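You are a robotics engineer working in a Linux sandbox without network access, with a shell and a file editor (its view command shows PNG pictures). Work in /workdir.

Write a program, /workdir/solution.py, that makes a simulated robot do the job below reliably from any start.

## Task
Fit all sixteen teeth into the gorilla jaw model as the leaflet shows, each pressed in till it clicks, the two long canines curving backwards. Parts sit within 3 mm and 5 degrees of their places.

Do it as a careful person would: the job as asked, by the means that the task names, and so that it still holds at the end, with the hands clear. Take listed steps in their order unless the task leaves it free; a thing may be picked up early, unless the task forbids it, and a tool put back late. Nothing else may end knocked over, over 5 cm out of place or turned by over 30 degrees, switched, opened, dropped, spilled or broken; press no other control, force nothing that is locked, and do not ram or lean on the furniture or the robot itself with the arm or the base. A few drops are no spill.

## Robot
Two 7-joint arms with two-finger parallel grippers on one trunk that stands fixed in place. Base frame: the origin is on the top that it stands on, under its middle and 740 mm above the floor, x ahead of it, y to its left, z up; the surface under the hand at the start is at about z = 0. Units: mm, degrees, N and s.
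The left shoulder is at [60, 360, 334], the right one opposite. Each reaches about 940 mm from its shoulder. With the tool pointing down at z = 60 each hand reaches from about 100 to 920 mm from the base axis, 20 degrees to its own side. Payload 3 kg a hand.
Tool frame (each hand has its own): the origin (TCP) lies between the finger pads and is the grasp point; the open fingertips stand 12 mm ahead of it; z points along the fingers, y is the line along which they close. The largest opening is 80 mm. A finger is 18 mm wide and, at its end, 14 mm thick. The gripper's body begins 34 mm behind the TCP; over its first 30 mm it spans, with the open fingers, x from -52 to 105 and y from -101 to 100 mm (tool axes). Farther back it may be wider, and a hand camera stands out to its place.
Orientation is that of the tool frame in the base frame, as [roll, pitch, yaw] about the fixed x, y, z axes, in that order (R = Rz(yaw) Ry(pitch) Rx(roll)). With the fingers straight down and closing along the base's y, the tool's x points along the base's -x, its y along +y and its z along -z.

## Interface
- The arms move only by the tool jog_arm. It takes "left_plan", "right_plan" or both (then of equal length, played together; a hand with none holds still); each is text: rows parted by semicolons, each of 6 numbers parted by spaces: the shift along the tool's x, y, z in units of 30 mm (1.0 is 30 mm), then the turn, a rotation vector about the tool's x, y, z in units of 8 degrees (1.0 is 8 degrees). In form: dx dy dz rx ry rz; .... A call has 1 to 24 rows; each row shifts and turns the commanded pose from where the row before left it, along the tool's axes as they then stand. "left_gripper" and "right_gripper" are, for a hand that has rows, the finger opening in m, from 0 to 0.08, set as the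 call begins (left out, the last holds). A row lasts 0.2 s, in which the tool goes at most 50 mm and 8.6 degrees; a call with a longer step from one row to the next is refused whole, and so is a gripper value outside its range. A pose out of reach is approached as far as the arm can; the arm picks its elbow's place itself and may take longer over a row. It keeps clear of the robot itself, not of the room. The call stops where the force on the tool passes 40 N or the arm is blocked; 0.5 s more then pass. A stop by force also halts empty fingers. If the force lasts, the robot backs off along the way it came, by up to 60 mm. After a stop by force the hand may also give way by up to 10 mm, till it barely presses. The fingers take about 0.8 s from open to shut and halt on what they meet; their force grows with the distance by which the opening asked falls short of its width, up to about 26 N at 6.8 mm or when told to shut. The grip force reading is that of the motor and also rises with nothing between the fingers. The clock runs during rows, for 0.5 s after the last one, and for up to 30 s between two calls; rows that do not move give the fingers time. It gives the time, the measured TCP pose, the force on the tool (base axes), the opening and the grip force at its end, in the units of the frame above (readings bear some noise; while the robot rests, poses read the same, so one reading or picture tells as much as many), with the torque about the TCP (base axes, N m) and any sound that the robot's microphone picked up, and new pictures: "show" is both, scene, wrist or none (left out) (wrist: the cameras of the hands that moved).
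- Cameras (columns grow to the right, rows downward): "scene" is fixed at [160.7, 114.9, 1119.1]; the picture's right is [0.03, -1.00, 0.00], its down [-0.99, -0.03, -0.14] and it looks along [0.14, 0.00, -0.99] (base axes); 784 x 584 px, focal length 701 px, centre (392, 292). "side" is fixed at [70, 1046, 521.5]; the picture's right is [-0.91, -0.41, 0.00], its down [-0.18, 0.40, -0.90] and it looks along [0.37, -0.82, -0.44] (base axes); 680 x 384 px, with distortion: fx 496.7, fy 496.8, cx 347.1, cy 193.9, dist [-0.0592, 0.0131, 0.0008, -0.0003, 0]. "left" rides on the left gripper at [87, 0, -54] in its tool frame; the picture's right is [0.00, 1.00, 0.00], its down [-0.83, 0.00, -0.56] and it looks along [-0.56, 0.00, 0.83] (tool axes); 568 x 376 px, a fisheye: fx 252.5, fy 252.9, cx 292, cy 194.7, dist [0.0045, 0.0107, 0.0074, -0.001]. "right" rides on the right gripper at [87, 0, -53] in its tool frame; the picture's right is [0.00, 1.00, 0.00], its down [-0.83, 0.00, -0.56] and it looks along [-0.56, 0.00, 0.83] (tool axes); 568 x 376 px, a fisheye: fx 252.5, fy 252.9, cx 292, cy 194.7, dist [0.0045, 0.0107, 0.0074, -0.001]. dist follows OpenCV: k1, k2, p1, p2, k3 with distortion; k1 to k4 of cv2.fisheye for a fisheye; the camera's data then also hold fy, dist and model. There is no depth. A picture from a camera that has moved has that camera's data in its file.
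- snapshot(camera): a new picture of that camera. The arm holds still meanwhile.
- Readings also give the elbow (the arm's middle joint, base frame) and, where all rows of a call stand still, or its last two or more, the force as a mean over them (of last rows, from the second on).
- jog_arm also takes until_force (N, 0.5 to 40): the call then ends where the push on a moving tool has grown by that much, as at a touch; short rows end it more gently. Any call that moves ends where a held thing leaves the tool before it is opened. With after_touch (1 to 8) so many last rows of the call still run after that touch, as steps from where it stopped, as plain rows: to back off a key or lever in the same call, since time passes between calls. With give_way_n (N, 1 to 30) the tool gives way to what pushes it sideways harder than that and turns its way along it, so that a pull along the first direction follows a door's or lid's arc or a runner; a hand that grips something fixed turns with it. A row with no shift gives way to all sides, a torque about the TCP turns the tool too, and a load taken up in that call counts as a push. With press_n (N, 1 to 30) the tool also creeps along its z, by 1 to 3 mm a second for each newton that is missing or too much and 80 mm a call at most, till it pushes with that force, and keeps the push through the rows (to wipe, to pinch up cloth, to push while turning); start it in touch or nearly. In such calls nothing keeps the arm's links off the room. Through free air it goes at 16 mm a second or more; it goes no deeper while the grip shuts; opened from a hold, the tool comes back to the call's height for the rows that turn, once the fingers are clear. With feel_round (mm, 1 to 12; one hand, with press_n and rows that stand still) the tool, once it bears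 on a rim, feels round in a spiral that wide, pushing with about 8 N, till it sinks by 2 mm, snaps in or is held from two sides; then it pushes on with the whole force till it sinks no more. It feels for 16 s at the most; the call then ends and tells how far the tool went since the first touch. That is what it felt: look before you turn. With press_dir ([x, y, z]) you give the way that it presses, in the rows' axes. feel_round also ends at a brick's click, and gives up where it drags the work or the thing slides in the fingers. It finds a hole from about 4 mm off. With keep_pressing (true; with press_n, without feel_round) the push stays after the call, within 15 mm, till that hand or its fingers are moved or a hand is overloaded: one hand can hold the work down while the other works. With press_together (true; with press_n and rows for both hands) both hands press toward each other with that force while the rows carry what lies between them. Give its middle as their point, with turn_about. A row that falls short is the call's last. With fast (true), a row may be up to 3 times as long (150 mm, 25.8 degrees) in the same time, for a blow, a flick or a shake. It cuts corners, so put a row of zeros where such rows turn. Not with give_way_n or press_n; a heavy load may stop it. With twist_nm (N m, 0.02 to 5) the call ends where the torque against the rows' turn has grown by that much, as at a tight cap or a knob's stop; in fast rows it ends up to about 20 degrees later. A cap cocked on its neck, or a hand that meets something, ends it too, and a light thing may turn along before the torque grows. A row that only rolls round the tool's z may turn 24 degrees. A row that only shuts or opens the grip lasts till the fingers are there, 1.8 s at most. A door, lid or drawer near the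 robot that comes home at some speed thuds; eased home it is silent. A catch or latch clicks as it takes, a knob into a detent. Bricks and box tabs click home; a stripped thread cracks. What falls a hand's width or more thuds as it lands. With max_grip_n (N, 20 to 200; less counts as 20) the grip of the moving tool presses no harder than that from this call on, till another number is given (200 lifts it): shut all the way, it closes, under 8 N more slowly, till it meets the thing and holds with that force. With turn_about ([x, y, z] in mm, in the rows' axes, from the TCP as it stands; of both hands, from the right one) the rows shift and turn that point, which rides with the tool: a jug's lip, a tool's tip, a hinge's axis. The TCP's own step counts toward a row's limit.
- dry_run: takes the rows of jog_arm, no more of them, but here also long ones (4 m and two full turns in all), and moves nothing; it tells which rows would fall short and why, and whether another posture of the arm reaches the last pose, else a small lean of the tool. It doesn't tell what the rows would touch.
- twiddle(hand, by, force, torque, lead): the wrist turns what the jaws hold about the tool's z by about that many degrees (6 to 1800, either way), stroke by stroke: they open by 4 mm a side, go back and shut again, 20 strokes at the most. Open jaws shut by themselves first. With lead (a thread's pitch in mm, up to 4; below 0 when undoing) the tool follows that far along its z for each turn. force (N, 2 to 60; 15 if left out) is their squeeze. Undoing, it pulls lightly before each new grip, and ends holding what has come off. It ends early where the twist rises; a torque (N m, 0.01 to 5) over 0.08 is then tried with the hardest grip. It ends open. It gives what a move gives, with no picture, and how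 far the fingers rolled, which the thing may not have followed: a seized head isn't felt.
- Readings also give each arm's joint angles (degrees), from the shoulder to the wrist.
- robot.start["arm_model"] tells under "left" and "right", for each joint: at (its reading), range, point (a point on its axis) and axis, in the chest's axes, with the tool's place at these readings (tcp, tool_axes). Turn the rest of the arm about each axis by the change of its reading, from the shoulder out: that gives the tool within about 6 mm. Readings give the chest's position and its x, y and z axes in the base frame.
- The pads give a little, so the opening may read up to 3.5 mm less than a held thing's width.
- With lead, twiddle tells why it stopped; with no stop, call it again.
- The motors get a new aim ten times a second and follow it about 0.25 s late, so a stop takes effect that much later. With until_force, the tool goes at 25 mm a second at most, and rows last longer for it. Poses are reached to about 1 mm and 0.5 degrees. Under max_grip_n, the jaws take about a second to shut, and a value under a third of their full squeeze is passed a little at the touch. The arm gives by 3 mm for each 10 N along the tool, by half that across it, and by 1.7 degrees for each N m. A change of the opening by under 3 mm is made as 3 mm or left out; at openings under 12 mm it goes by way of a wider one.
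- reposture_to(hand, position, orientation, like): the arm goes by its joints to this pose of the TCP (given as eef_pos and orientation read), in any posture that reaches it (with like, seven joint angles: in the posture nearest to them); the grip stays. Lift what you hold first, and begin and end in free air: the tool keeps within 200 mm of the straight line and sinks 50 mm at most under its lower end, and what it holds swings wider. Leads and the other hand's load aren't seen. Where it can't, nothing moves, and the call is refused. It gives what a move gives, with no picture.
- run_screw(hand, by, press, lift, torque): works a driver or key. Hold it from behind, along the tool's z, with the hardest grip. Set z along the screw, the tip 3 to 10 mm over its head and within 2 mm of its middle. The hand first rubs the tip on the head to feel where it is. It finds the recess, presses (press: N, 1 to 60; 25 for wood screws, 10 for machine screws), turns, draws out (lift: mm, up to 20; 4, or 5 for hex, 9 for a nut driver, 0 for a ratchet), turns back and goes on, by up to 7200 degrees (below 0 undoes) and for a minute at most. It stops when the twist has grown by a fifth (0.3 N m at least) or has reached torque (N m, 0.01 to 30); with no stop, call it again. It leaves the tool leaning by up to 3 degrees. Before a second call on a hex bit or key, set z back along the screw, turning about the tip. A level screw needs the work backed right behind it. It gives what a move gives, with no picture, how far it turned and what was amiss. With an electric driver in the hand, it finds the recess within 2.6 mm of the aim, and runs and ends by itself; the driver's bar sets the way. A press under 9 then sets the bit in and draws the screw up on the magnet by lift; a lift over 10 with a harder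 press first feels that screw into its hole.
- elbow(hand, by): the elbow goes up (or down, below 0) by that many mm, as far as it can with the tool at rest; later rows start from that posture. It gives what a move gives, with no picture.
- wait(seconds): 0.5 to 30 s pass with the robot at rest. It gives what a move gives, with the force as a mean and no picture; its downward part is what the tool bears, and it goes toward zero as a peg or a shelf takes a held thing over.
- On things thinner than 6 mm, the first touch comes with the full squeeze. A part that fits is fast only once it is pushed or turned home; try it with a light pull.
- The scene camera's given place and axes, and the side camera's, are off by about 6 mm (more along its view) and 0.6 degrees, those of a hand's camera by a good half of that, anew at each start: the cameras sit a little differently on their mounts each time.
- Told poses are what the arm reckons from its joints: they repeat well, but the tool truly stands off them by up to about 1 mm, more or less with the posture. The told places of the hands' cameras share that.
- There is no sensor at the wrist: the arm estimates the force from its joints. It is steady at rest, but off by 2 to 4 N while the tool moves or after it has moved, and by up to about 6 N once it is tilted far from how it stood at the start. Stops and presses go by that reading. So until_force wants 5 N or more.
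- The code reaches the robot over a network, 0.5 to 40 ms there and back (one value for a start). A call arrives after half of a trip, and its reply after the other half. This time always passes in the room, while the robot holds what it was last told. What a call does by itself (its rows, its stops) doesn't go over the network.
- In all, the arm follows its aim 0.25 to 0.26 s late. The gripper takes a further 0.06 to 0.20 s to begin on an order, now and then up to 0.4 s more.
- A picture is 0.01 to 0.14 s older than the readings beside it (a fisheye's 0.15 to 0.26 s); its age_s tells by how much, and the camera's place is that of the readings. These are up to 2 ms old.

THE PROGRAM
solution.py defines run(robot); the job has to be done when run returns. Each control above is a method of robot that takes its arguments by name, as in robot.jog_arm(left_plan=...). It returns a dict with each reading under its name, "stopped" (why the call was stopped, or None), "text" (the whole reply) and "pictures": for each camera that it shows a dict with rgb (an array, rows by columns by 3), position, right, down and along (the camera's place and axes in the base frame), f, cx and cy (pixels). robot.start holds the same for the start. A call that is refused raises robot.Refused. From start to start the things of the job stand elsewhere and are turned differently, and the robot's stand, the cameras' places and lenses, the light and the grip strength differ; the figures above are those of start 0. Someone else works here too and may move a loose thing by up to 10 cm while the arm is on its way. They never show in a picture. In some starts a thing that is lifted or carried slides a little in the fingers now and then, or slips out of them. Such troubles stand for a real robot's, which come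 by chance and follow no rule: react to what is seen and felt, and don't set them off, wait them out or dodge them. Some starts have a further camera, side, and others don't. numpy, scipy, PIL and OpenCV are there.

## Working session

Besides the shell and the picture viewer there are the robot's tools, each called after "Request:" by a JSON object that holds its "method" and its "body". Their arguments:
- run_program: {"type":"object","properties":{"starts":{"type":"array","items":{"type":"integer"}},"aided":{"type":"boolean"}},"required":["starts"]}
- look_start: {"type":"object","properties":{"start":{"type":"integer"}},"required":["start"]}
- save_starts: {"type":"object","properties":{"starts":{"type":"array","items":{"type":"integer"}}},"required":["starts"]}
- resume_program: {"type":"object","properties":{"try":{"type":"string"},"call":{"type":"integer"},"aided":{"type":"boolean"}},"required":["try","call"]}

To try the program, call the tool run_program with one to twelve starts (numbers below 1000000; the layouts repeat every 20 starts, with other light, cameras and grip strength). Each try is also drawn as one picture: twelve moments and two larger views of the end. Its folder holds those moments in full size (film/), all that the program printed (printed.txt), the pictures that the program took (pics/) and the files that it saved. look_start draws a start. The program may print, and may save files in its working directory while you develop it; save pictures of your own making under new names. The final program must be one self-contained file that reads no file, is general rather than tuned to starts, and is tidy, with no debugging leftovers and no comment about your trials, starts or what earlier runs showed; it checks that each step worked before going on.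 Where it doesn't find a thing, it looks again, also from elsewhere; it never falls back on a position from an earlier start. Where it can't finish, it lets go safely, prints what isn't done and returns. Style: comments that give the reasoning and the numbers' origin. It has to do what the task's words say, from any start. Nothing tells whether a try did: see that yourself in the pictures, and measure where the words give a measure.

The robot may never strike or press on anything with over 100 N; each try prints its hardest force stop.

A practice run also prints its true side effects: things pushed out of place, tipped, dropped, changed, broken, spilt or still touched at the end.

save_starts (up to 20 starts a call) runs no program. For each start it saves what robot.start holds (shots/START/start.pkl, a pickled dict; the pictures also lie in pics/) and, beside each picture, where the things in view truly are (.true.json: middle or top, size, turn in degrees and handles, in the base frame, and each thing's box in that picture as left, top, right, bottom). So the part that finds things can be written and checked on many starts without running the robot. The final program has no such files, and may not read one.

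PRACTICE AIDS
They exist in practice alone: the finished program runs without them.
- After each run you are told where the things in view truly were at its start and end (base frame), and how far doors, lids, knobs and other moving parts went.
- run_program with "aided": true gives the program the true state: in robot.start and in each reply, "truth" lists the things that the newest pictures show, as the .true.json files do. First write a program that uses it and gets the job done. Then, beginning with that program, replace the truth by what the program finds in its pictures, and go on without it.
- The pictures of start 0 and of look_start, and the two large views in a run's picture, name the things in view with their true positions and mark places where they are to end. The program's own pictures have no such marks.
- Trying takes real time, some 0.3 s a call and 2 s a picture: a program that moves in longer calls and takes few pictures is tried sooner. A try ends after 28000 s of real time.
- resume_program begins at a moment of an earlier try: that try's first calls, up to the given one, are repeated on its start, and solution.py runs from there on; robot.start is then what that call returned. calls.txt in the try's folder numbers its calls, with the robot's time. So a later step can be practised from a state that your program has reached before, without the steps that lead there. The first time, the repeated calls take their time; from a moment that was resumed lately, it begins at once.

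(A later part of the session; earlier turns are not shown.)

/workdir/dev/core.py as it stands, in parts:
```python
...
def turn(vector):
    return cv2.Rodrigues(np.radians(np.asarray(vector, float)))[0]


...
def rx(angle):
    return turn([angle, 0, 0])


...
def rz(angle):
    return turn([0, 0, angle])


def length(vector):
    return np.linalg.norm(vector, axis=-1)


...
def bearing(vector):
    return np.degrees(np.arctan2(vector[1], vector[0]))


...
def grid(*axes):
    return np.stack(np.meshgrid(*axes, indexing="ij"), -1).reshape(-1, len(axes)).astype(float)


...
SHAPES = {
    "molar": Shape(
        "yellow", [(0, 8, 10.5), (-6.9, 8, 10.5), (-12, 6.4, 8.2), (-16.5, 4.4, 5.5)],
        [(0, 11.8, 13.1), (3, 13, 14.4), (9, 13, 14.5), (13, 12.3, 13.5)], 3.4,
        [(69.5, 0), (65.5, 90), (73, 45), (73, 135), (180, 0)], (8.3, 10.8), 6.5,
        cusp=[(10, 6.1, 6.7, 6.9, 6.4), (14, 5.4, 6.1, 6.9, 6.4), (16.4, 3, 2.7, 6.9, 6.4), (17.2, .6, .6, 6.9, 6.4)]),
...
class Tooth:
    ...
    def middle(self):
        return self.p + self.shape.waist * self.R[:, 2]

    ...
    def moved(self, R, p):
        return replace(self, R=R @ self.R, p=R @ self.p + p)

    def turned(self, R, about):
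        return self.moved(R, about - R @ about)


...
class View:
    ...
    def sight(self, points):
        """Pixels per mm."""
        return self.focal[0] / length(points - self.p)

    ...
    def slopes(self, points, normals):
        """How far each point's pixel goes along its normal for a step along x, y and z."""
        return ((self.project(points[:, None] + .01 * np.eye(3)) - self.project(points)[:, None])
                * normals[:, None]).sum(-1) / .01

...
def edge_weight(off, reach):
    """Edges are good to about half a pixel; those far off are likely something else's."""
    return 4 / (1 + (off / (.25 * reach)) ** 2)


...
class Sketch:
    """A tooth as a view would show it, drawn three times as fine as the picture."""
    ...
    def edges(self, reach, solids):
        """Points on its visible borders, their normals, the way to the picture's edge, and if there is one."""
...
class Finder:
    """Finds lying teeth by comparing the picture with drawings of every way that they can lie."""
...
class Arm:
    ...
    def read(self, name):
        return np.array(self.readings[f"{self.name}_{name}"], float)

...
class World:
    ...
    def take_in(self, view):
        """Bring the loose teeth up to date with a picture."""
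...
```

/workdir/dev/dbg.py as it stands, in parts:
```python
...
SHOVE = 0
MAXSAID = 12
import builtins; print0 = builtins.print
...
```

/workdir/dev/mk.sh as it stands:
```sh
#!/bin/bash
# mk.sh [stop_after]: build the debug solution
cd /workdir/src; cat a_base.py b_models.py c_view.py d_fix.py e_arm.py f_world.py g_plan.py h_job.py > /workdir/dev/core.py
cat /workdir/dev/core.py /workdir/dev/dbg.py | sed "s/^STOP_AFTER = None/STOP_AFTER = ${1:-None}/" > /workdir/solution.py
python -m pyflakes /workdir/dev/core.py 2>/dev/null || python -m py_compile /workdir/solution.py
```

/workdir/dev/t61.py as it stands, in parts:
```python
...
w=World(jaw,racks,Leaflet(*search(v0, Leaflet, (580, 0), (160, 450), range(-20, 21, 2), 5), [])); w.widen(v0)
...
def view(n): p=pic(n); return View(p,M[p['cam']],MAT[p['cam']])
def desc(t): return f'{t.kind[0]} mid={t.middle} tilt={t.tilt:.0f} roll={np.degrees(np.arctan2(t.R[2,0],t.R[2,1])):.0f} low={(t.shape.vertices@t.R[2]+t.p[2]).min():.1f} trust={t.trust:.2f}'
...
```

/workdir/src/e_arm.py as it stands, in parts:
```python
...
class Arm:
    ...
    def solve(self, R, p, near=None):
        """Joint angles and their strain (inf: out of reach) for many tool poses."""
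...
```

View /workdir/v/o.png

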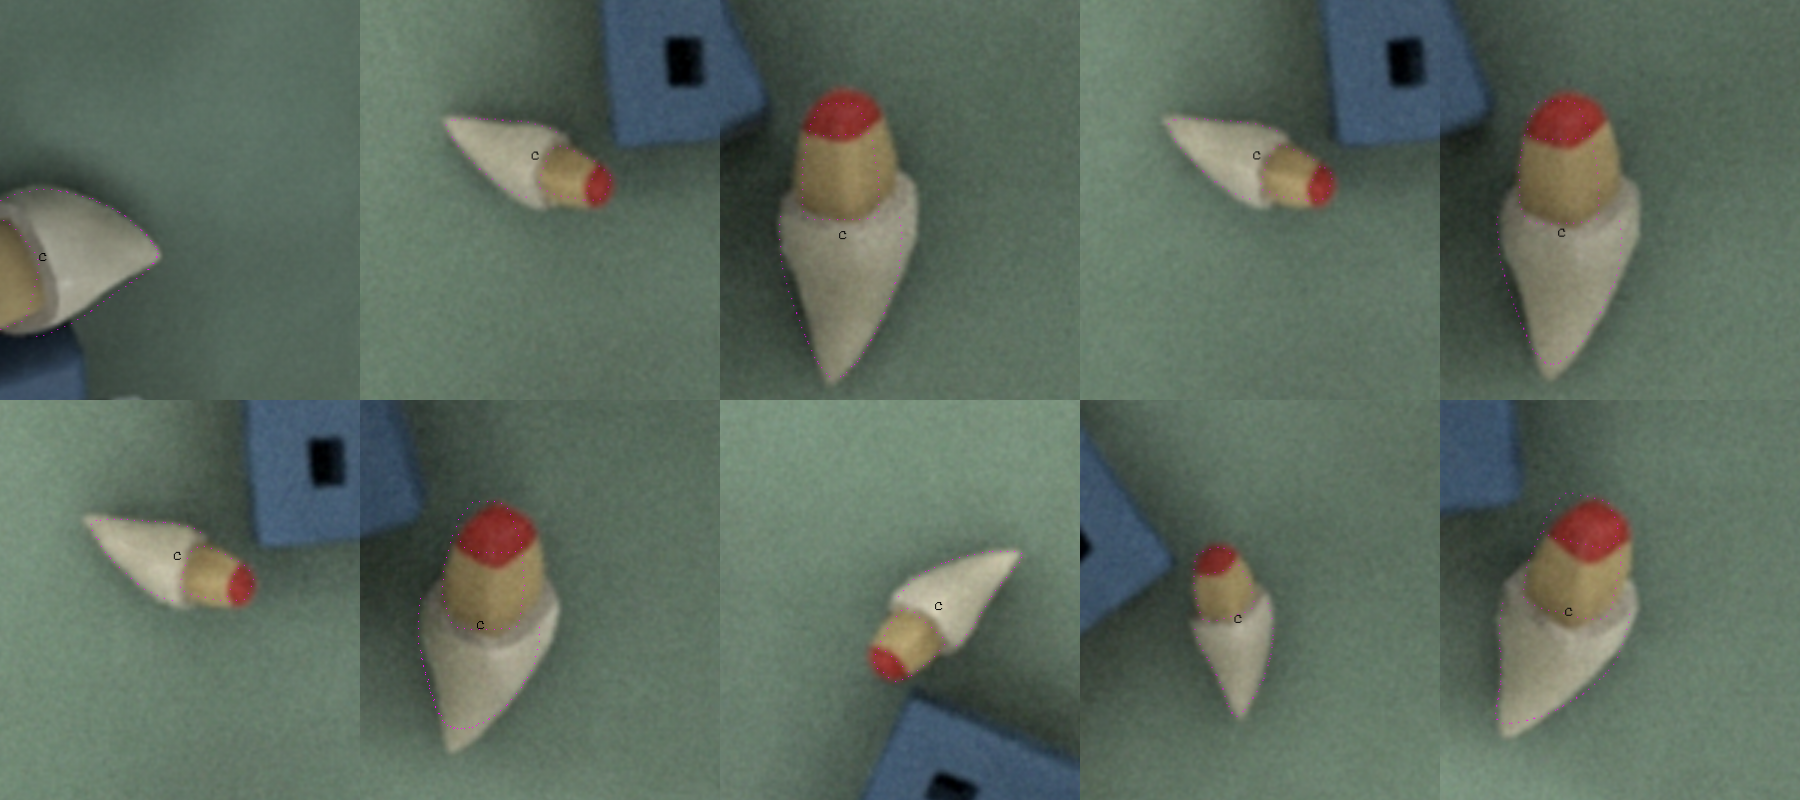

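```bash
cd /workdir; sed -n 98,154p dev/core.py; cat > dev/t62.py <<'E'
__name__='x'
exec(open('/workdir/dev/t61.py').read())
from scipy.spatial import Delaunay
for k,s in SHAPES.items():
    G=grid(*[np.arange(a,b,.7) for a,b in zip(s.vertices.min(0),s.vertices.max(0))]); ins=np.zeros(len(G),bool)
    for a,b in zip(s.starts,s.starts[1:]):
        try: ins|=Delaunay(s.vertices[a:b]).find_simplex(G)>=0
        except Exception: pass
    V=s.vertices-G[ins].mean(0); print(k,s.rests,G[ins].mean(0))
    out=[]
    for roll in range(0,181,15):
        T=np.arange(70,125); h=np.array([-(V@(rx(t)@rz(roll))[2]).min() for t in T]); out.append(f'{roll}:{T[h.argmin()]}/{h.min():.1f}')
    print('  ',*out)
SHAPES['canine'].rests+= [(94,135),(94,225)]; w.finder=Finder()
for n in (1193,1213,1226,1229,1233,1236,1294,1297,1319,1323,1326):
    v=view(n)
    for t in w.teeth: t.trust=0.
    w.take_in(v); print(n,[desc(t)+' met %.2f'%(t.trust/v.sight(t.p))**.5 for t in w.teeth if length(t.middle[:2]-(490,-290))<130])
E
python dev/t62.py
```

```text
class Shape:
    """A kind of tooth as convex pieces; origin at the neck, z up the crown.

    root, crown and cusp are rows of z, half x, half y and offset y, x. The root's
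    last span has the kind's colour. rests are the (tilt, roll) in which it comes
    to lie, socket the half size of its socket, waist the z where the crown is
    widest and so where the pads belong.
    """

    def __init__(self, tip, root, crown, power, rests, socket, waist, cusp=(), bent=False):
        self.tip, self.rests, self.socket, self.waist = tip, rests, np.array(socket), waist
        self.half = np.max([row[1:3] for row in crown], 0)
        self.depth = -root[-1][0]
        root = [ring(*row, power=5.2) for row in root]
        crown = [ring(*row, power=power) for row in crown]
        pieces = [(tip, root[2:]), ("root", root[:3]), ("under", crown[:1])]
        if bent:
            pieces += [("ivory", crown[:4])] + [("ivory", crown[i:i + 2]) for i in range(3, len(crown) - 1)]
        else:
            pieces.append(("ivory", crown))
        if cusp:
            one = np.vstack([ring(*row, count=12) for row in cusp])
            pieces += [("ivory", [one * (sx, sy, 1)]) for sx in (-1, 1) for sy in ((-1, 1) if cusp[0][3] else (1,))]
        self.colours = [colour for colour, _ in pieces]
        self.vertices = np.vstack([np.vstack(rings) for _, rings in pieces])
        self.starts = np.cumsum([0] + [len(np.vstack(rings)) for _, rings in pieces])
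        # Half a turn about z changes nothing, save on the bent canine.
        self.flips = (0,) if bent else (0, 180)
        # The skin at about 3 mm, for keeping clear of it.
        rings = np.array(root[::-1] + crown)
        skin = np.vstack([self.vertices, ((rings[1:] + rings[:-1]) / 2).reshape(-1, 3)])
        self.skin = skin[np.unique(np.round(skin / 3), axis=0, return_index=True)[1]]


SHAPES = {
    "molar": Shape(
        "yellow", [(0, 8, 10.5), (-6.9, 8, 10.5), (-12, 6.4, 8.2), (-16.5, 4.4, 5.5)],
        [(0, 11.8, 13.1), (3, 13, 14.4), (9, 13, 14.5), (13, 12.3, 13.5)], 3.4,
        [(69.5, 0), (65.5, 90), (73, 45), (73, 135), (180, 0)], (8.3, 10.8), 6.5,
        cusp=[(10, 6.1, 6.7, 6.9, 6.4), (14, 5.4, 6.1, 6.9, 6.4), (16.4, 3, 2.7, 6.9, 6.4), (17.2, .6, .6, 6.9, 6.4)]),
    "premolar": Shape(
        "green", [(0, 7.5, 5.4), (-7, 7.5, 5.4), (-12, 5.8, 4.3), (-16.8, 3.8, 2.9)],
        [(0, 10.3, 9.5), (3, 11.4, 10.1), (9, 11.5, 10.3), (13.5, 11, 8.9)], 3.7,
        [(78, 0), (80, 90), (142, 0)], (7.8, 5.8), 6.5,
        cusp=[(11, 5.7, 9.8, 0, 5.9), (16, 4, 5.8, 0, 5.9), (18.5, 1.8, 2.3, 0, 5.9), (19.5, .4, .4, 0, 5.9)]),
    "incisor": Shape(
        "blue", [(0, 4.5, 5.4), (-6.8, 4.5, 5.4), (-12, 3.5, 4.2), (-16.9, 2.4, 2.8)],
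        [(0, 7.2, 7.9), (3, 7.5, 8.5), (8.9, 7.9, 8.4), (11, 8, 7.4), (19, 8.1, 3.3), (22.4, 7.7, 1.2)], 3.3,
        [(94, 0), (86, 90), (116, 0)], (4.8, 5.8), 6),
    "canine": Shape(
        "red", [(0, 7.2, 8.9), (-7, 7.2, 8.9), (-16, 5.8, 6.9), (-20.8, 3.6, 4.7)],
        [(0, 11.4, 12.3), (4, 12, 13), (10.8, 11.7, 12.8, .1), (15, 10.8, 11.8, .5), (22, 8.9, 9.9, 1.8),
         (29, 6.9, 7.7, 4), (36, 4.5, 5, 7.1), (41, 1.9, 2.4, 9.8), (42.9, .7, .5, 10.7)], 3.0,
        [(96, 90), (96, 270), (105, 0), (91, 180)], (7.8, 9.3), 6.5, bent=True),
}
molar [(69.5, 0), (65.5, 90), (73, 45), (73, 135), (180, 0)] [ 0. -0.  3.]
   0:70/13.5 15:70/14.3 30:70/14.6 45:70/14.9 60:70/14.2 75:70/13.3 90:70/12.2 105:70/13.3 120:70/14.2 135:70/14.9 150:70/14.6 165:70/14.3 180:70/13.5
premolar [(78, 0), (80, 90), (142, 0)] [-0.  0.  4.]
   0:79/10.1 15:76/11.1 30:73/11.8 45:70/12.3 60:70/12.0 75:70/11.7 90:70/11.0 105:70/11.7 120:70/12.0 135:70/12.2 150:73/11.7 165:76/11.0 180:79/10.1
incisor [(94, 0), (86, 90), (116, 0)] [0.  0.  5.5]
   0:91/8.5 15:90/8.9 30:90/9.1 45:88/9.3 60:88/8.8 75:86/8.3 90:86/7.7 105:86/8.3 120:88/8.8 135:88/9.2 150:90/9.1 165:90/8.9 180:91/8.4
canine [(96, 90), (96, 270), (105, 0), (91, 180)] [-0.   0.9  8.7]
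   0:108/13.6 15:109/14.0 30:109/14.2 45:108/14.3 60:106/13.6 75:93/12.8 90:93/11.8 105:93/12.3 120:92/12.8 135:92/13.3 150:92/13.0 165:91/12.6 180:91/12.0
1193 ['c mid=[ 587.8 -270.4   13.7] tilt=92 roll=142 low=-0.2 trust=0.63 met 0.62']
1213 ['c mid=[ 587.8 -270.4   13.7] tilt=92 roll=142 low=-0.2 trust=0.00 met 0.00', 'c mid=[ 479.8 -258.8   11.9] tilt=108 roll=93 low=-2.1 trust=0.52 met 0.55']
1226 ['c mid=[ 470.6 -293.    13. ] tilt=100 roll=175 low=-5.3 trust=0.43 met 0.66']
1229 ['c mid=[ 473.7 -291.2   13.7] tilt=99 roll=137 low=-1.6 trust=0.49 met 0.54']
1233 ['c mid=[ 472.4 -292.7   13.6] tilt=106 roll=139 low=-5.1 trust=0.47 met 0.69']
1236 ['c mid=[ 473.9 -291.7   13.4] tilt=98 roll=138 low=-1.0 trust=0.55 met 0.57']
1294 ['c mid=[ 472.5 -292.4   13.2] tilt=104 roll=139 low=-4.7 trust=0.34 met 0.59']
1297 ['c mid=[ 472.5 -292.4   13.2] tilt=104 roll=139 low=-4.7 trust=0.00 met 0.00']
1319 ['c mid=[ 472.9 -292.7   13.2] tilt=107 roll=137 low=-6.0 trust=0.56 met 0.76']
1323 ['c mid=[ 472.9 -292.5   13.2] tilt=108 roll=137 low=-6.7 trust=0.50 met 0.71']
1326 ['c mid=[ 472.9 -292.5   13.2] tilt=108 roll=137 low=-6.7 trust=0.00 met 0.00']
```

```bash
cd /workdir; cat > dev/t63.py <<'E'
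__name__='x'
exec(open('/workdir/dev/t61.py').read())
def multi(vs,t):
    for reach in (8,6,5,4,4,3,3,2,2,2):
        A=np.diag([1/64]*3+[1/200]*3); b=np.zeros(6); met=[]
        for v in vs:
            points,normals,off,found=Sketch(v,t).edges(reach,[]); sl=v.slopes(points,normals)
            J=np.hstack([sl,np.radians(np.cross(points-t.middle,sl))]); wt=found*edge_weight(off,reach)/4
            A=A+J.T@(J*wt[:,None]); b+=J.T@(wt*off); met.append((found&(abs(off)<max(1,.6*v.sight(t.p)))).mean())
        c=np.linalg.solve(A,b); t=t.turned(turn(c[3:]),t.middle).moved(np.eye(3),c[:3])
    return t,np.array(met)
vs=[view(n) for n in (1226,1229,1297,1319,1323,1326)]
w.take_in(vs[0]); t0=[t for t in w.teeth if t.kind=='canine'][0]
np.set_printoptions(precision=2)
for roll in range(0,360,45):
    R=rz(bearing(t0.R[:,2])+90)@rx(103)@rz(roll); t=Tooth('canine',R,t0.middle-6.5*R[:,2])
    t,met=multi(vs,t); print(roll,desc(t),met)
E
python dev/t63.py
```

```text
0 c mid=[ 473.82 -290.49   14.59] tilt=119 roll=37 low=-1.0 trust=0.00 [0.81 1.   0.95 0.81 0.97 0.98]
45 c mid=[ 473.82 -290.48   14.6 ] tilt=119 roll=37 low=-0.9 trust=0.00 [0.81 1.   0.94 0.81 0.97 0.98]
90 c mid=[ 473.66 -292.01   12.88] tilt=114 roll=111 low=-6.5 trust=0.00 [0.62 0.52 0.45 0.81 0.75 0.47]
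135 c mid=[ 473.46 -292.48   12.73] tilt=111 roll=124 low=-7.1 trust=0.00 [0.7  0.54 0.38 0.78 0.7  0.35]
180 c mid=[ 472.06 -293.     12.89] tilt=106 roll=157 low=-7.8 trust=0.00 [0.67 0.33 0.38 0.54 0.6  0.36]
225 c mid=[ 472.32 -291.5    15.06] tilt=112 roll=-147 low=-7.9 trust=0.00 [0.62 0.43 0.53 0.49 0.7  0.63]
270 c mid=[ 471.83 -291.4    12.19] tilt=116 roll=-105 low=-7.1 trust=0.00 [0.53 0.37 0.43 0.48 0.48 0.43]
315 c mid=[ 472.24 -290.28   14.15] tilt=119 roll=-20 low=-1.0 trust=0.00 [0.6  0.46 0.46 0.4  0.51 0.57]
```

```bash
cd /workdir; bash dev/mk.sh; sed -i 's/^MAXSAID = 12/MAXSAID = 1/' solution.py; grep -n '^MAXSAID\|^STOP_AFTER' solution.py; cmp dev/core.py dev/final_059.py && echo core-unchanged
```

```text
2170:STOP_AFTER = None
2175:MAXSAID = 1
core-unchanged
```

Request:
{"method": "run_program", "body": {"starts": [266]}}

```text
start 266: the program ran to its end; ended at 228 s after 110 calls; force stops 0; side effects: jaw base is still touched; picture: runs/061_start266/film.png
truly, at the start (base frame, mm): gorilla jaw model middle [423.0, 90.0, 47.0], turned -90.0 degrees; molar tooth middle [322.0, 315.0, 11.0], turned 43.0 degrees; incisor tooth middle [377.0, -47.0, 7.0], turned -26.0 degrees; canine tooth middle [267.0, 525.0, 11.0], turned 93.0 degrees; premolar tooth middle [388.0, 218.0, 10.0], turned -44.0 degrees; molar tooth middle [304.0, 404.0, 12.0], turned -139.0 degrees; incisor tooth middle [495.0, 299.0, 9.0], turned 34.0 degrees; molar tooth middle [418.0, 500.0, 12.0], turned 44.0 degrees; premolar tooth middle [290.0, 229.0, 10.0], turned 119.0 degrees; molar tooth middle [481.0, -198.0, 12.0], turned 155.0 degrees; premolar tooth middle [472.0, -285.0, 10.0], turned -121.0 degrees; incisor tooth middle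 [529.0, -51.0, 7.0], turned 1.0 degrees; molar tooth middle [535.0, -144.0, 11.0], turned 58.0 degrees; premolar tooth middle [527.0, -220.0, 10.0], turned -4.0 degrees; canine tooth middle [495.0, -27.0, 11.0], turned 59.0 degrees; molar tooth middle [322.0, -158.0, 11.0], turned 83.0 degrees
truly, at the end (base frame, mm): gorilla jaw model middle [423.0, 90.0, 47.0], turned -90.0 degrees; molar tooth middle [322.0, 315.0, 11.0], turned 43.0 degrees; incisor tooth middle [377.0, -47.0, 7.0], turned -26.0 degrees; canine tooth middle [267.0, 525.0, 11.0], turned 93.0 degrees; premolar tooth middle [388.0, 218.0, 10.0], turned -44.0 degrees; molar tooth middle [304.0, 404.0, 12.0], turned -139.0 degrees; incisor tooth middle [495.0, 299.0, 9.0], turned 34.0 degrees; molar tooth middle [418.0, 500.0, 12.0], turned 44.0 degrees; premolar tooth middle [290.0, 229.0, 10.0], turned 119.0 degrees; molar tooth middle [481.0, -198.0, 12.0], turned 155.0 degrees; premolar tooth middle [472.0, -285.0, 10.0], turned -121.0 degrees; incisor tooth middle [524.0, -63.0, 9.0], turned -114.0 degrees; molar tooth middle [535.0, -144.0, 11.0], turned 58.0 degrees; premolar tooth middle [527.0, -220.0, 10.0], turned -4.0 degrees; canine tooth middle [469.0, -31.0, 11.0], turned 40.0 degrees; molar tooth middle [322.0, -158.0, 11.0], turned 83.0 degrees
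off [([-9.0, -2.0], 0), ([-4.0, 0.0], 0), ([-5.0, -4.0], -1), ([-4.0, -3.0], 0)] 16 800.0 [-525.  705.]
Beginning anew: the hand met something on its way down to the canine.
Beginning anew: the hand met something on its way down to the canine.
calls 110 pics 24 fitted 0 cpu 54 MB 327
```

```bash
cd /workdir; cp dev/final_059.py solution.py; sed -n '/^survey/,$p' runs/061_start266/log.txt | grep -v '^    [mpic]' | cut -c1-210 | head -60; sed -n '60,150p' runs/060_start266/calls.txt | awk '{printf "%s:%s%s ", $1,$2,substr($4,1,1)}'; python - <<'E'
import glob,cv2,json,numpy as np,os
r='runs/060_start266'; T={int(l.split()[0]):float(l.split()[1]) for l in open(r+'/calls.txt')}
fs=sorted((int(os.path.basename(f).split('_')[0]),f) for f in glob.glob(r+'/pics/*.png')); ims=[]
for n,f in fs:
    if 64<n and len(ims)<9:
        im=cv2.imread(f); cv2.putText(im,os.path.basename(f),(4,16),0,.6,(0,255,255),2); ims.append(im)
cv2.imwrite('v/c266.png',np.vstack([np.hstack(ims[i:i+3]) for i in (0,3,6)]))
E
```

```text
survey: jaw [422.9  90.4   0. ] 269.9117440720607 mounts [array([-2.4, -2.1, -1.6,  0.5,  0. , -0. ]), array([ 0. , -2.4,  1. ,  0.1,  0.1,  0.2])] holes ['iMpCimpm', 'PMMICPIM'] strays 0
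== drag canine mid=[491.2 -29.7  12.1] tilt=97 head=31 floor=0.0 trust=0.82 fail=1 t=94 cpu=24 MB=292
   [65] reposture_to left p=[490.  -30.4 144.6] F=[ 1.2 -0.9  0.4] gap=80.0 heard=None stop=None
   [66] jog_arm left p=[490.3 -30.2  84.6] F=[1.3 0.2 1.8] gap=80.0 heard=None stop=None
   [67] pic 18 left
  refresh Jaw True [0.6 1.9 0.3] 0.06
  refresh Rack True [1.7 1.  0.6] 0.37
   [68] jog_arm left p=[490.2 -30.2  84.6] F=[1.3 0.3 2. ] gap=0.0 heard=None stop=None
   [69] jog_arm left p=[492.3 -32.   84.4] F=[-1.   0.   1.1] gap=0.0 heard=None stop=None
   [70] jog_arm left p=[492.7 -32.9  35.9] F=[-0.5 -0.6  5.7] gap=0.0 heard=None stop=None
   [71] jog_arm left p=[456.2 -43.   37.3] F=[ 3.5 -1.3  5.9] gap=0.0 heard=None stop=None
   [72] jog_arm left p=[453.9 -41.9  63.6] F=[ 0.3 -0.5  1.8] gap=0.0 heard=None stop=None
   [73] jog_arm left p=[454.1 -42.2 144.7] F=[ 2.  -0.5 -0.5] gap=0.0 heard=None stop=None
   [74] reposture_to left p=[558.1 331.2 254.7] F=[ 2.1 -2.1 -0.4] gap=0.0 heard=None stop=None
   [75] reposture_to left p=[380.1 620.  329.8] F=[ 1.2 -0.6 -0.5] gap=0.0 heard=None stop=None
   [76] reposture_to right p=[ 548.4 -370.8  275.2] F=[ 0.9 -0.3 -0.6] gap=80.0 heard=None stop=None
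   [77] reposture_to right p=[499.1 -33.4 181.1] F=[ 0.4 -0.3 -0.5] gap=80.0 heard=None stop=None
   [78] jog_arm right p=[499.9 -34.3 181.7] F=[ 0.5  0.4 -0.4] gap=80.0 heard=None stop=None
   [79] pic 19 right
  refresh Jaw True [-1.1 -1.3 -0.7] 0.06
  refresh Rack True [-2.1 -0.5 -0.5] -0.33
== shift canine mid=[464.7 -32.8  11.9] tilt=105 head=27 floor=0.0 trust=0.88 fail=2 t=139 cpu=32 MB=292
   [82] pic 20 right
  refresh Jaw True [1.4 2.  1.1] -0.04
  refresh Rack True [0.5 1.5 0.1] -0.29
   [85] jog_arm right p=[459.1 -35.7  24.2] F=[1.  1.1 1.7] gap=37.4 heard=None stop=stopped in row 21 (right hand): the force on the tool changed by as much as was asked; the commanded pose now lies on the row
!! SETBACK advance the hand met something on its way down to the canine
PRINT Beginning anew: the hand met something on its way down to the canine.
== drag incisor mid=[525.9 -49.9   7.6] tilt=84 head=160 floor=0.0 trust=0.82 fail=1 t=158 cpu=46 MB=292
   [86] jog_arm right p=[457.7 -36.1 145.5] F=[ 0.   1.  -1.5] gap=37.4 heard=None stop=None
   [87] reposture_to right p=[ 534.2 -360.6  247.3] F=[0.9 0.7 0.2] gap=37.4 heard=None stop=None
   [88] reposture_to right p=[ 379.8 -619.6  330.2] F=[-0.1  1.2 -0.7] gap=37.4 heard=None stop=None
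   [89] reposture_to left p=[582.2 349.5 261.7] F=[ 0.5 -1.3  1.3] gap=0.0 heard=None stop=None
   [90] reposture_to left p=[514.4 -45.9 145. ] F=[ 0.7 -1.8 -0.2] gap=0.0 heard=None stop=None
   [91] jog_arm left p=[514.3 -46.2  76.8] F=[ 0.7 -0.3  1.3] gap=79.7 heard=None stop=None
   [92] pic 21 left
   [93] jog_arm left p=[514.3 -46.2  76.7] F=[ 0.7 -0.2  1.3] gap=0.0 heard=None stop=None
   [94] jog_arm left p=[515.1 -45.2  77. ] F=[ 0.1 -1.5 -0.1] gap=0.0 heard=None stop=None
   [95] jog_arm left p=[514.7 -45.6  28.5] F=[0.  1.  6.6] gap=0.0 heard=None stop=None
   [96] jog_arm left p=[495.  -79.5  26.5] F=[1.8 1.3 0.1] gap=0.0 heard=None stop=None
   [97] jog_arm left p=[494.8 -79.2  57. ] F=[-0.6 -1.  -2.1] gap=0.0 heard=None stop=None
   [98] jog_arm left p=[494.9 -78.9 144.5] F=[-0.5 -2.2 -1.5] gap=0.0 heard=None stop=None
   [99] reposture_to left p=[543.6 -66.5 177.5] F=[ 1.9 -0.7 -1.2] gap=0.0 heard=None stop=None
   [100] jog_arm left p=[543.7 -66.5 177.4] F=[ 0.8 -0.2 -0.8] gap=79.5 heard=None stop=None
   [101] pic 22 left
== shift canine mid=[465.3 -32.7  12. ] tilt=104 head=27 floor=0.0 trust=0.95 fail=3 t=202 cpu=53 MB=292
   [107] pic 23 right
  refresh Jaw True [ 0.   1.  -0.5] 0.07
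  refresh Rack True [ 0.3 -0.3  0.1] 0.17
   [110] jog_arm right p=[465.4 -33.2  23.9] F=[ 0.2 -0.5  1. ] gap=31.5 heard=None stop=stopped in row 21 (right hand): the force on the tool changed by as much as was asked; the commanded pose now lies on the
!! SETBACK advance the hand met something on its way down to the canine
PRINT Beginning anew: the hand met something on its way down to the canine.
60:86.4r 61:88.2r 62:89.9r 63:91.2j 64:91.3s 65:111.2r 66:112.9j 67:113.0s 68:118.5j 69:119.3j 70:124.0j 71:128.8j 72:129.7j 73:131.0j 74:133.8r 75:136.1r 76:138.5r 77:140.2r 78:142.3j 79:142.3s 80:155.3r 81:157.2r 82:158.9j 83:159.0s 84:161.3j 85:163.4r 86:165.5r 87:167.3j 88:167.3s 89:170.9j 90:171.6j 91:176.3j 92:178.1j 93:179.5j 94:180.8r 95:182.2r 96:183.6r 97:185.0r 98:186.4r 99:187.8r 100:188.5j 101:193.3j 102:195.0j 103:200.5j 104:202.8r 105:205.0r 106:207.1r 107:209.9r 108:211.6j 109:211.6s 110:215.5j 111:216.2j 112:220.9j 113:225.9j 114:227.8j 115:229.8r 116:231.9r 117:234.5r 118:236.3r 119:238.8j 120:238.8s 121:243.3j 122:244.1j 123:248.6j 124:258.4j 125:260.5r 126:262.3j 127:262.3s 128:269.3j 129:272.6r 130:274.3j 131:274.4s 132:282.2j 133:282.9j 134:287.6j 135:292.4j 136:293.3j 137:294.8j 138:296.7r 139:298.6r 140:300.5r 141:303.0r 142:305.5j 143:305.5s 144:314.7r 145:316.6r 146:318.3r 147:320.1r 148:321.8r 149:323.7j 150:323.7s 
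```

View /workdir/v/c266.png

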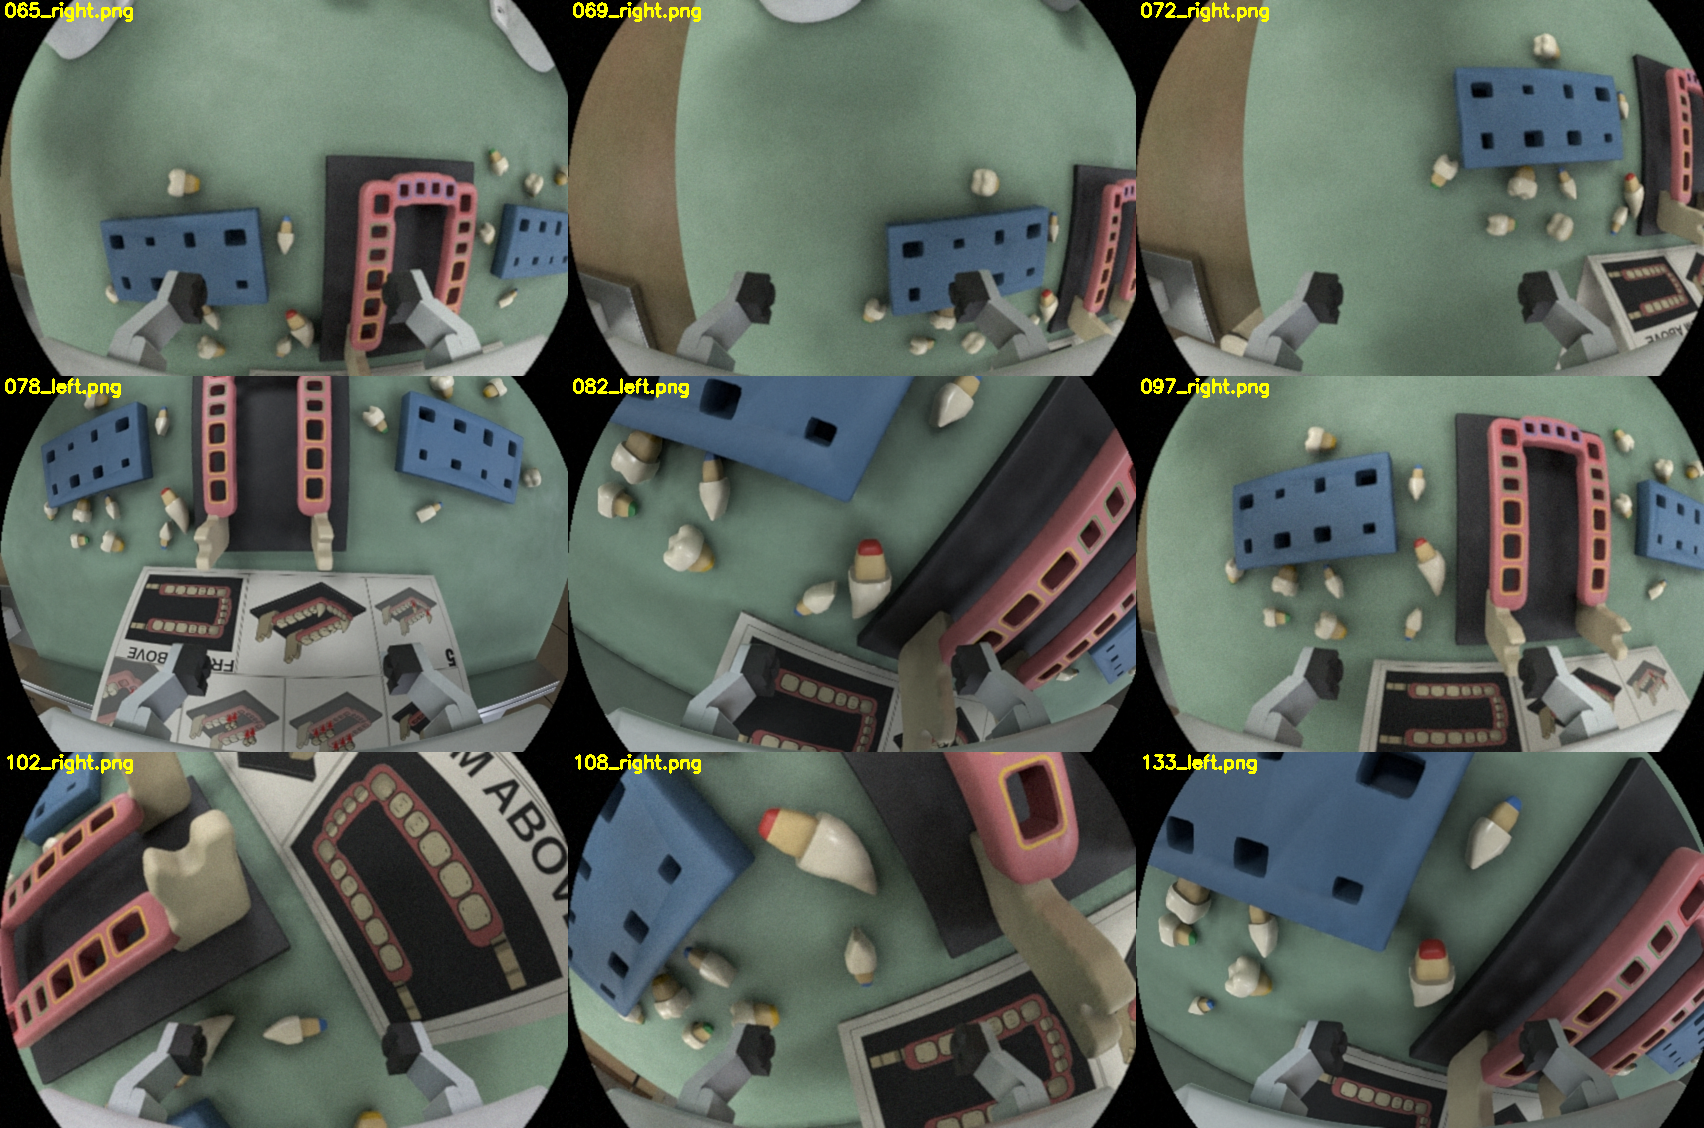

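```bash
cd /workdir; cat > solution.py <<'E'
def run(robot):
    print(robot.start["stopped"]); print(robot.start["text"][:900])
E
sed -n '/    def drag(/,/    def [a-z_]*(self/p' dev/core.py; sed -n '/    def drags(/,/^    def [a-z_]*(self, [a-z]*, /p' dev/core.py | head -90
```

```text
    def drag(self, stop):
        """Out of a corner, with the fingertips: slowly, and no further if it catches on something."""
        arm, tooth = stop.arm, stop.tooth
        idle = arm.read("contact_force")[2]
        if arm.feel(stop.R, stop.p)["stopped"]:
            for _ in range(2):  # it has met the tooth early: set the push to what was meant
                arm.shift((.3 * (arm.read("contact_force")[2] - idle) - (stop.press or -1)) * UP)
        arm.shift(stop.way, step=2., until_force=1.5 * TOUCH)
        arm.shift(30 * UP)
        self.planner.strokes.append(stop)
        self.world.teeth.remove(tooth)
        for other in self.world.teeth:  # it may have pushed its neighbours: the next picture fits them anew
            if length(other.middle - tooth.middle - stop.way / 2) < 70:
                other.trust = min(other.trust, .4)
        self.world.teeth.append(replace(tooth.moved(np.eye(3), stop.way / 2), trust=0.))
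        self.seek()
        for stayed in [seen for seen in self.world.teeth if length(seen.middle - tooth.middle) < 5]:
            stayed.failures = tooth.failures
            raise Setback(f"the {tooth.kind} didn't come along")

    def set_down(self, stop):
    def drags(self, tooth):
        """Where to set the shut fingers at a tooth that they can't get round, and which way to draw it."""
        obstacles, escapes = self.world.obstacles(tooth), self.escapes(tooth)
        shut, stops = hand_boxes(0, 0), []
        for R, p, press, ways in itertools.chain(rakes(tooth, escapes), shoves(tooth, escapes)):
            if ways and hand_room(obstacles, shut, R, p) >= -self.daring:
                clear = ((way, cost) for way, cost in sorted(ways, key=lambda pair: pair[1]) if all(
                    hand_room(obstacles, shut, R, p + share * way) > -1 - self.daring for share in (.25, .5, .75, 1)))
                # What has been tried from here before hasn't helped.
                shy = sum(4 * np.exp(-(length(turn_of(R.T @ old.R)) + length(p - old.p)) / 30) for old in self.strokes)
                stops += [Stop(R, p, cost + shy, Hold(R, p, 0.), 0., tooth, way=way, press=press)
                          for way, cost in itertools.islice(clear, 2)]
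        ends = self.reachable([replace(stop, p=stop.p + stop.way) for stop in stops], self.arms, tooth)
        ends = {(end.hold, end.arm) for end in ends}
        return [stop for stop in self.reachable(stops, self.arms, tooth) if (stop.hold, stop.arm) in ends]

    def low_way(self, arm, goal):
```

Request:
{"method": "resume_program", "body": {"try": "060_start266", "call": 124}}

```text
start 266: the program ran to its end; ended at 258 s after 0 calls; force stops 1, the hardest at 40 N; side effects: none; picture: runs/062_start266/film.png
truly, at the start (base frame, mm): gorilla jaw model middle [423.0, 90.0, 47.0], turned -90.0 degrees; molar tooth middle [322.0, 315.0, 11.0], turned 43.0 degrees; incisor tooth middle [377.0, -47.0, 7.0], turned -26.0 degrees; canine tooth middle [267.0, 525.0, 11.0], turned 93.0 degrees; premolar tooth middle [388.0, 218.0, 10.0], turned -44.0 degrees; molar tooth middle [304.0, 404.0, 12.0], turned -139.0 degrees; incisor tooth middle [495.0, 299.0, 9.0], turned 34.0 degrees; molar tooth middle [418.0, 500.0, 12.0], turned 44.0 degrees; premolar tooth middle [290.0, 229.0, 10.0], turned 119.0 degrees; molar tooth middle [481.0, -198.0, 12.0], turned 155.0 degrees; premolar tooth middle [472.0, -285.0, 10.0], turned -121.0 degrees; incisor tooth middle [529.0, -51.0, 7.0], turned 1.0 degrees; molar tooth middle [535.0, -144.0, 11.0], turned 58.0 degrees; premolar tooth middle [527.0, -220.0, 10.0], turned -4.0 degrees; canine tooth middle [495.0, -27.0, 11.0], turned 59.0 degrees; molar tooth middle [322.0, -158.0, 11.0], turned 83.0 degrees
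truly, at the end (base frame, mm): gorilla jaw model middle [423.0, 90.0, 47.0], turned -90.0 degrees; molar tooth middle [322.0, 315.0, 11.0], turned 43.0 degrees; incisor tooth middle [377.0, -47.0, 7.0], turned -26.0 degrees; canine tooth middle [267.0, 525.0, 11.0], turned 93.0 degrees; premolar tooth middle [388.0, 218.0, 10.0], turned -44.0 degrees; molar tooth middle [304.0, 404.0, 12.0], turned -139.0 degrees; incisor tooth middle [495.0, 299.0, 9.0], turned 34.0 degrees; molar tooth middle [418.0, 500.0, 12.0], turned 44.0 degrees; premolar tooth middle [290.0, 229.0, 10.0], turned 119.0 degrees; molar tooth middle [481.0, -198.0, 12.0], turned 155.0 degrees; premolar tooth middle [472.0, -285.0, 10.0], turned -121.0 degrees; incisor tooth middle [618.0, -208.0, 7.0], turned 153.0 degrees; molar tooth middle [535.0, -144.0, 11.0], turned 58.0 degrees; premolar tooth middle [527.0, -220.0, 10.0], turned -4.0 degrees; canine tooth middle [466.0, -30.0, 11.0], turned 41.0 degrees; molar tooth middle [322.0, -158.0, 11.0], turned 83.0 degrees
None
time_s: 258.4
left_eef_pos: [380.1, 619.0, 329.7]
left_orientation: [180.0, -0.1, 179.9]
left_contact_force: [0.8, -1.5, 0.8]
left_moment: [0.32, 0.16, -0.06]
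left_finger_gap: 36.8
left_gripper_force: 0.0
left_joint angles: [-37.6, -23.5, -1.3, 143.3, -0.6, 60.2, -38.5]
left_elbow: [19.0, 330.8, 657.1]
right_eef_pos: [454.3, -35.5, 145.3]
right_orientation: [179.8, 0.0, -151.5]
right_contact_force: [1.0, 1.0, 0.1]
right_moment: [-0.13, 0.0, 0.07]
right_finger_gap: 37.6
right_gripper_force: 0.0
right_joint angles: [38.2, 11.3, 1.2, 135.4, -0.1, 33.3, 10.9]
right_elbow: [171.0, -270.0, 627.9]
right joints allow a turn about the tool's z of: [110.0, -260.0]
chest position: [0.0, -0.1, 333.8]
chest axes: [[1.0, 0.0, 0.0], [0.0, 1.0, 0.0], [0.0, 0.0, 1.0]]
stops so far: 1, the hardest at 40 N
```

Request:
{"method": "resume_program", "body": {"try": "060_start266", "call": 113}}

```text
start 266: the program ran to its end; ended at 226 s after 0 calls; force stops 0; side effects: none; picture: runs/063_start266/film.png
truly, at the start (base frame, mm): gorilla jaw model middle [423.0, 90.0, 47.0], turned -90.0 degrees; molar tooth middle [322.0, 315.0, 11.0], turned 43.0 degrees; incisor tooth middle [377.0, -47.0, 7.0], turned -26.0 degrees; canine tooth middle [267.0, 525.0, 11.0], turned 93.0 degrees; premolar tooth middle [388.0, 218.0, 10.0], turned -44.0 degrees; molar tooth middle [304.0, 404.0, 12.0], turned -139.0 degrees; incisor tooth middle [495.0, 299.0, 9.0], turned 34.0 degrees; molar tooth middle [418.0, 500.0, 12.0], turned 44.0 degrees; premolar tooth middle [290.0, 229.0, 10.0], turned 119.0 degrees; molar tooth middle [481.0, -198.0, 12.0], turned 155.0 degrees; premolar tooth middle [472.0, -285.0, 10.0], turned -121.0 degrees; incisor tooth middle [529.0, -51.0, 7.0], turned 1.0 degrees; molar tooth middle [535.0, -144.0, 11.0], turned 58.0 degrees; premolar tooth middle [527.0, -220.0, 10.0], turned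 -4.0 degrees; canine tooth middle [495.0, -27.0, 11.0], turned 59.0 degrees; molar tooth middle [322.0, -158.0, 11.0], turned 83.0 degrees
truly, at the end (base frame, mm): gorilla jaw model middle [423.0, 90.0, 47.0], turned -90.0 degrees; molar tooth middle [322.0, 315.0, 11.0], turned 43.0 degrees; incisor tooth middle [377.0, -47.0, 7.0], turned -26.0 degrees; canine tooth middle [267.0, 525.0, 11.0], turned 93.0 degrees; premolar tooth middle [388.0, 218.0, 10.0], turned -44.0 degrees; molar tooth middle [304.0, 404.0, 12.0], turned -139.0 degrees; incisor tooth middle [495.0, 299.0, 9.0], turned 34.0 degrees; molar tooth middle [418.0, 500.0, 12.0], turned 44.0 degrees; premolar tooth middle [290.0, 229.0, 10.0], turned 119.0 degrees; molar tooth middle [481.0, -198.0, 12.0], turned 155.0 degrees; premolar tooth middle [472.0, -285.0, 10.0], turned -121.0 degrees; incisor tooth middle [618.0, -208.0, 7.0], turned 153.0 degrees; molar tooth middle [535.0, -144.0, 11.0], turned 58.0 degrees; premolar tooth middle [527.0, -220.0, 10.0], turned -4.0 degrees; canine tooth middle [466.0, -30.0, 11.0], turned 41.0 degrees; molar tooth middle [322.0, -158.0, 11.0], turned 83.0 degrees
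None
time_s: 225.9
left_eef_pos: [455.3, -35.2, 69.5]
left_orientation: [179.9, 0.1, -151.4]
left_contact_force: [0.9, -2.3, 0.1]
left_moment: [0.3, 0.12, -0.1]
left_finger_gap: 36.8
left_gripper_force: 0.1
left_joint angles: [47.2, 27.3, -2.0, 124.7, 1.7, 28.1, 72.5]
left_elbow: [209.9, 202.0, 577.1]
right_eef_pos: [380.1, -619.5, 330.3]
right_orientation: [179.9, 0.2, 179.9]
right_contact_force: [0.3, 0.7, -0.4]
right_moment: [-0.04, -0.1, -0.07]
right_finger_gap: 25.4
right_gripper_force: 0.1
right_joint angles: [-37.5, -23.5, -1.5, 143.3, -0.5, 60.1, -38.6]
right_elbow: [18.9, -331.0, 657.0]
left joints allow a turn about the tool's z of: [320.0, -80.0]
chest position: [0.0, -0.1, 333.8]
chest axes: [[1.0, 0.0, 0.0], [0.0, 1.0, 0.0], [0.0, 0.0, 1.0]]
```

```bash
cd /workdir; sed -n '/    def confirm(/,/    def look(/p' dev/core.py; grep -n '^TOUCH' dev/core.py
```

```text
    def confirm(self, reply):
        """A move through free air has to end where it was meant to."""
        (R, p), (aim_R, aim_p) = self.pose(), self.aim
        if reply["stopped"] or length(p - aim_p) > 4 or length(turn_of(R.T @ aim_R)) > 3:
            if not reply["stopped"]:
                self.balked.append(aim_p - WRIST * aim_R[:, 2])
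                self.balks += 1
            self.aim = R, p
            raise Setback("the tooth slipped out" if self.load and not self.holding()
                          else f"the {self.name} arm didn't get to its aim")
        self.balks = 0

    def move(self, R, p, step=30., gap=None, rest=0, **options):
        """Go straight to a pose, by step mm a row; gap sets the fingers as the move begins."""
        from_R, from_p = self.aim
        spin = turn_of(from_R.T @ R)
        count = int(max(length(p - from_p) / step, length(spin) / 6)) + 1
        rows = [np.r_[(from_R @ turn(spin * i / count)).T @ (p - from_p) / 30, spin / 8] / count
                for i in range(count)] + [np.zeros(6)] * rest
        if gap is not None:
            options[f"{self.name}_gripper"] = float(np.clip(gap, 0, 80)) / 1000
        for first in range(0, len(rows), 24):
            plan = ";".join(" ".join(f"{v:.5f}" for v in row) for row in rows[first:first + 24])
            reply = self.note(self.robot.jog_arm(**{f"{self.name}_plan": plan}, **options), R, p)
            if reply["stopped"]:
                break
        return reply

    def reach(self, R, p, **options):
        self.confirm(self.move(R, p, **options))

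    def feel(self, R, p):
        """Go to a pose or to the first touch, at 12 mm a second: a hard finger's blow grows with its speed."""
        return self.move(R, p, step=2.4, until_force=TOUCH)

    def shift(self, by, **options):
        return self.move(self.aim[0], self.aim[1] + by, **options)

    def grip(self, gap):
        self.shift(np.zeros(3), gap=gap, rest=4)  # a second of still rows, for the fingers
        return float(self.read("finger_gap"))

    def release(self, gap):
        self.grip(gap)
        self.load = None

    def holding(self):
        return self.load is not None and self.read("finger_gap") > 8  # an incisor, the thinnest, reads 14

    def look(self):
817:TOUCH = 10.    # N; the force reading is off by up to 6 N with nothing touched
```

Request:
{"method": "resume_program", "body": {"try": "060_start266", "call": 114}}

```text
start 266: the program ran to its end; ended at 228 s after 0 calls; force stops 0; side effects: none; picture: runs/064_start266/film.png
truly, at the start (base frame, mm): gorilla jaw model middle [423.0, 90.0, 47.0], turned -90.0 degrees; molar tooth middle [322.0, 315.0, 11.0], turned 43.0 degrees; incisor tooth middle [377.0, -47.0, 7.0], turned -26.0 degrees; canine tooth middle [267.0, 525.0, 11.0], turned 93.0 degrees; premolar tooth middle [388.0, 218.0, 10.0], turned -44.0 degrees; molar tooth middle [304.0, 404.0, 12.0], turned -139.0 degrees; incisor tooth middle [495.0, 299.0, 9.0], turned 34.0 degrees; molar tooth middle [418.0, 500.0, 12.0], turned 44.0 degrees; premolar tooth middle [290.0, 229.0, 10.0], turned 119.0 degrees; molar tooth middle [481.0, -198.0, 12.0], turned 155.0 degrees; premolar tooth middle [472.0, -285.0, 10.0], turned -121.0 degrees; incisor tooth middle [529.0, -51.0, 7.0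], turned 1.0 degrees; molar tooth middle [535.0, -144.0, 11.0], turned 58.0 degrees; premolar tooth middle [527.0, -220.0, 10.0], turned -4.0 degrees; canine tooth middle [495.0, -27.0, 11.0], turned 59.0 degrees; molar tooth middle [322.0, -158.0, 11.0], turned 83.0 degrees
truly, at the end (base frame, mm): gorilla jaw model middle [423.0, 90.0, 47.0], turned -90.0 degrees; molar tooth middle [322.0, 315.0, 11.0], turned 43.0 degrees; incisor tooth middle [377.0, -47.0, 7.0], turned -26.0 degrees; premolar tooth middle [388.0, 218.0, 10.0], turned -44.0 degrees; incisor tooth middle [495.0, 299.0, 9.0], turned 34.0 degrees; molar tooth middle [418.0, 500.0, 12.0], turned 44.0 degrees; premolar tooth middle [290.0, 229.0, 10.0], turned 119.0 degrees; molar tooth middle [481.0, -198.0, 12.0], turned 155.0 degrees; premolar tooth middle [472.0, -285.0, 10.0], turned -121.0 degrees; incisor tooth middle [618.0, -208.0, 7.0], turned 153.0 degrees; molar tooth middle [535.0, -144.0, 11.0], turned 58.0 degrees; premolar tooth middle [527.0, -220.0, 10.0], turned -4.0 degrees; canine tooth middle [466.0, -30.0, 11.0], turned 41.0 degrees; molar tooth middle [322.0, -158.0, 11.0], turned 83.0 degrees; incisor tooth middle [482.0, -140.0, 7.0], turned -132.0 degrees; tooth block middle [408.0, -170.0, 14.0], turned 5.0 degrees
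None
time_s: 227.8
left_eef_pos: [459.5, -17.2, 145.1]
left_orientation: [179.9, 0.1, -151.4]
left_contact_force: [-0.7, -0.6, 0.4]
left_moment: [0.14, -0.01, 0.02]
left_finger_gap: 36.8
left_gripper_force: 0.1
left_joint angles: [46.1, 16.5, -2.7, 127.4, 1.0, 36.3, 71.3]
left_elbow: [179.9, 241.0, 614.1]
right_eef_pos: [380.0, -619.6, 330.3]
right_orientation: [179.9, 0.2, 179.9]
right_contact_force: [0.1, 0.6, -0.3]
right_moment: [-0.02, -0.12, -0.07]
right_finger_gap: 25.4
right_gripper_force: 0.1
right_joint angles: [-37.5, -23.5, -1.5, 143.4, -0.5, 60.1, -38.6]
right_elbow: [18.9, -331.0, 657.0]
left joints allow a turn about the tool's z of: [320.0, -50.0]
chest position: [0.0, -0.1, 333.8]
chest axes: [[1.0, 0.0, 0.0], [0.0, 1.0, 0.0], [0.0, 0.0, 1.0]]
```

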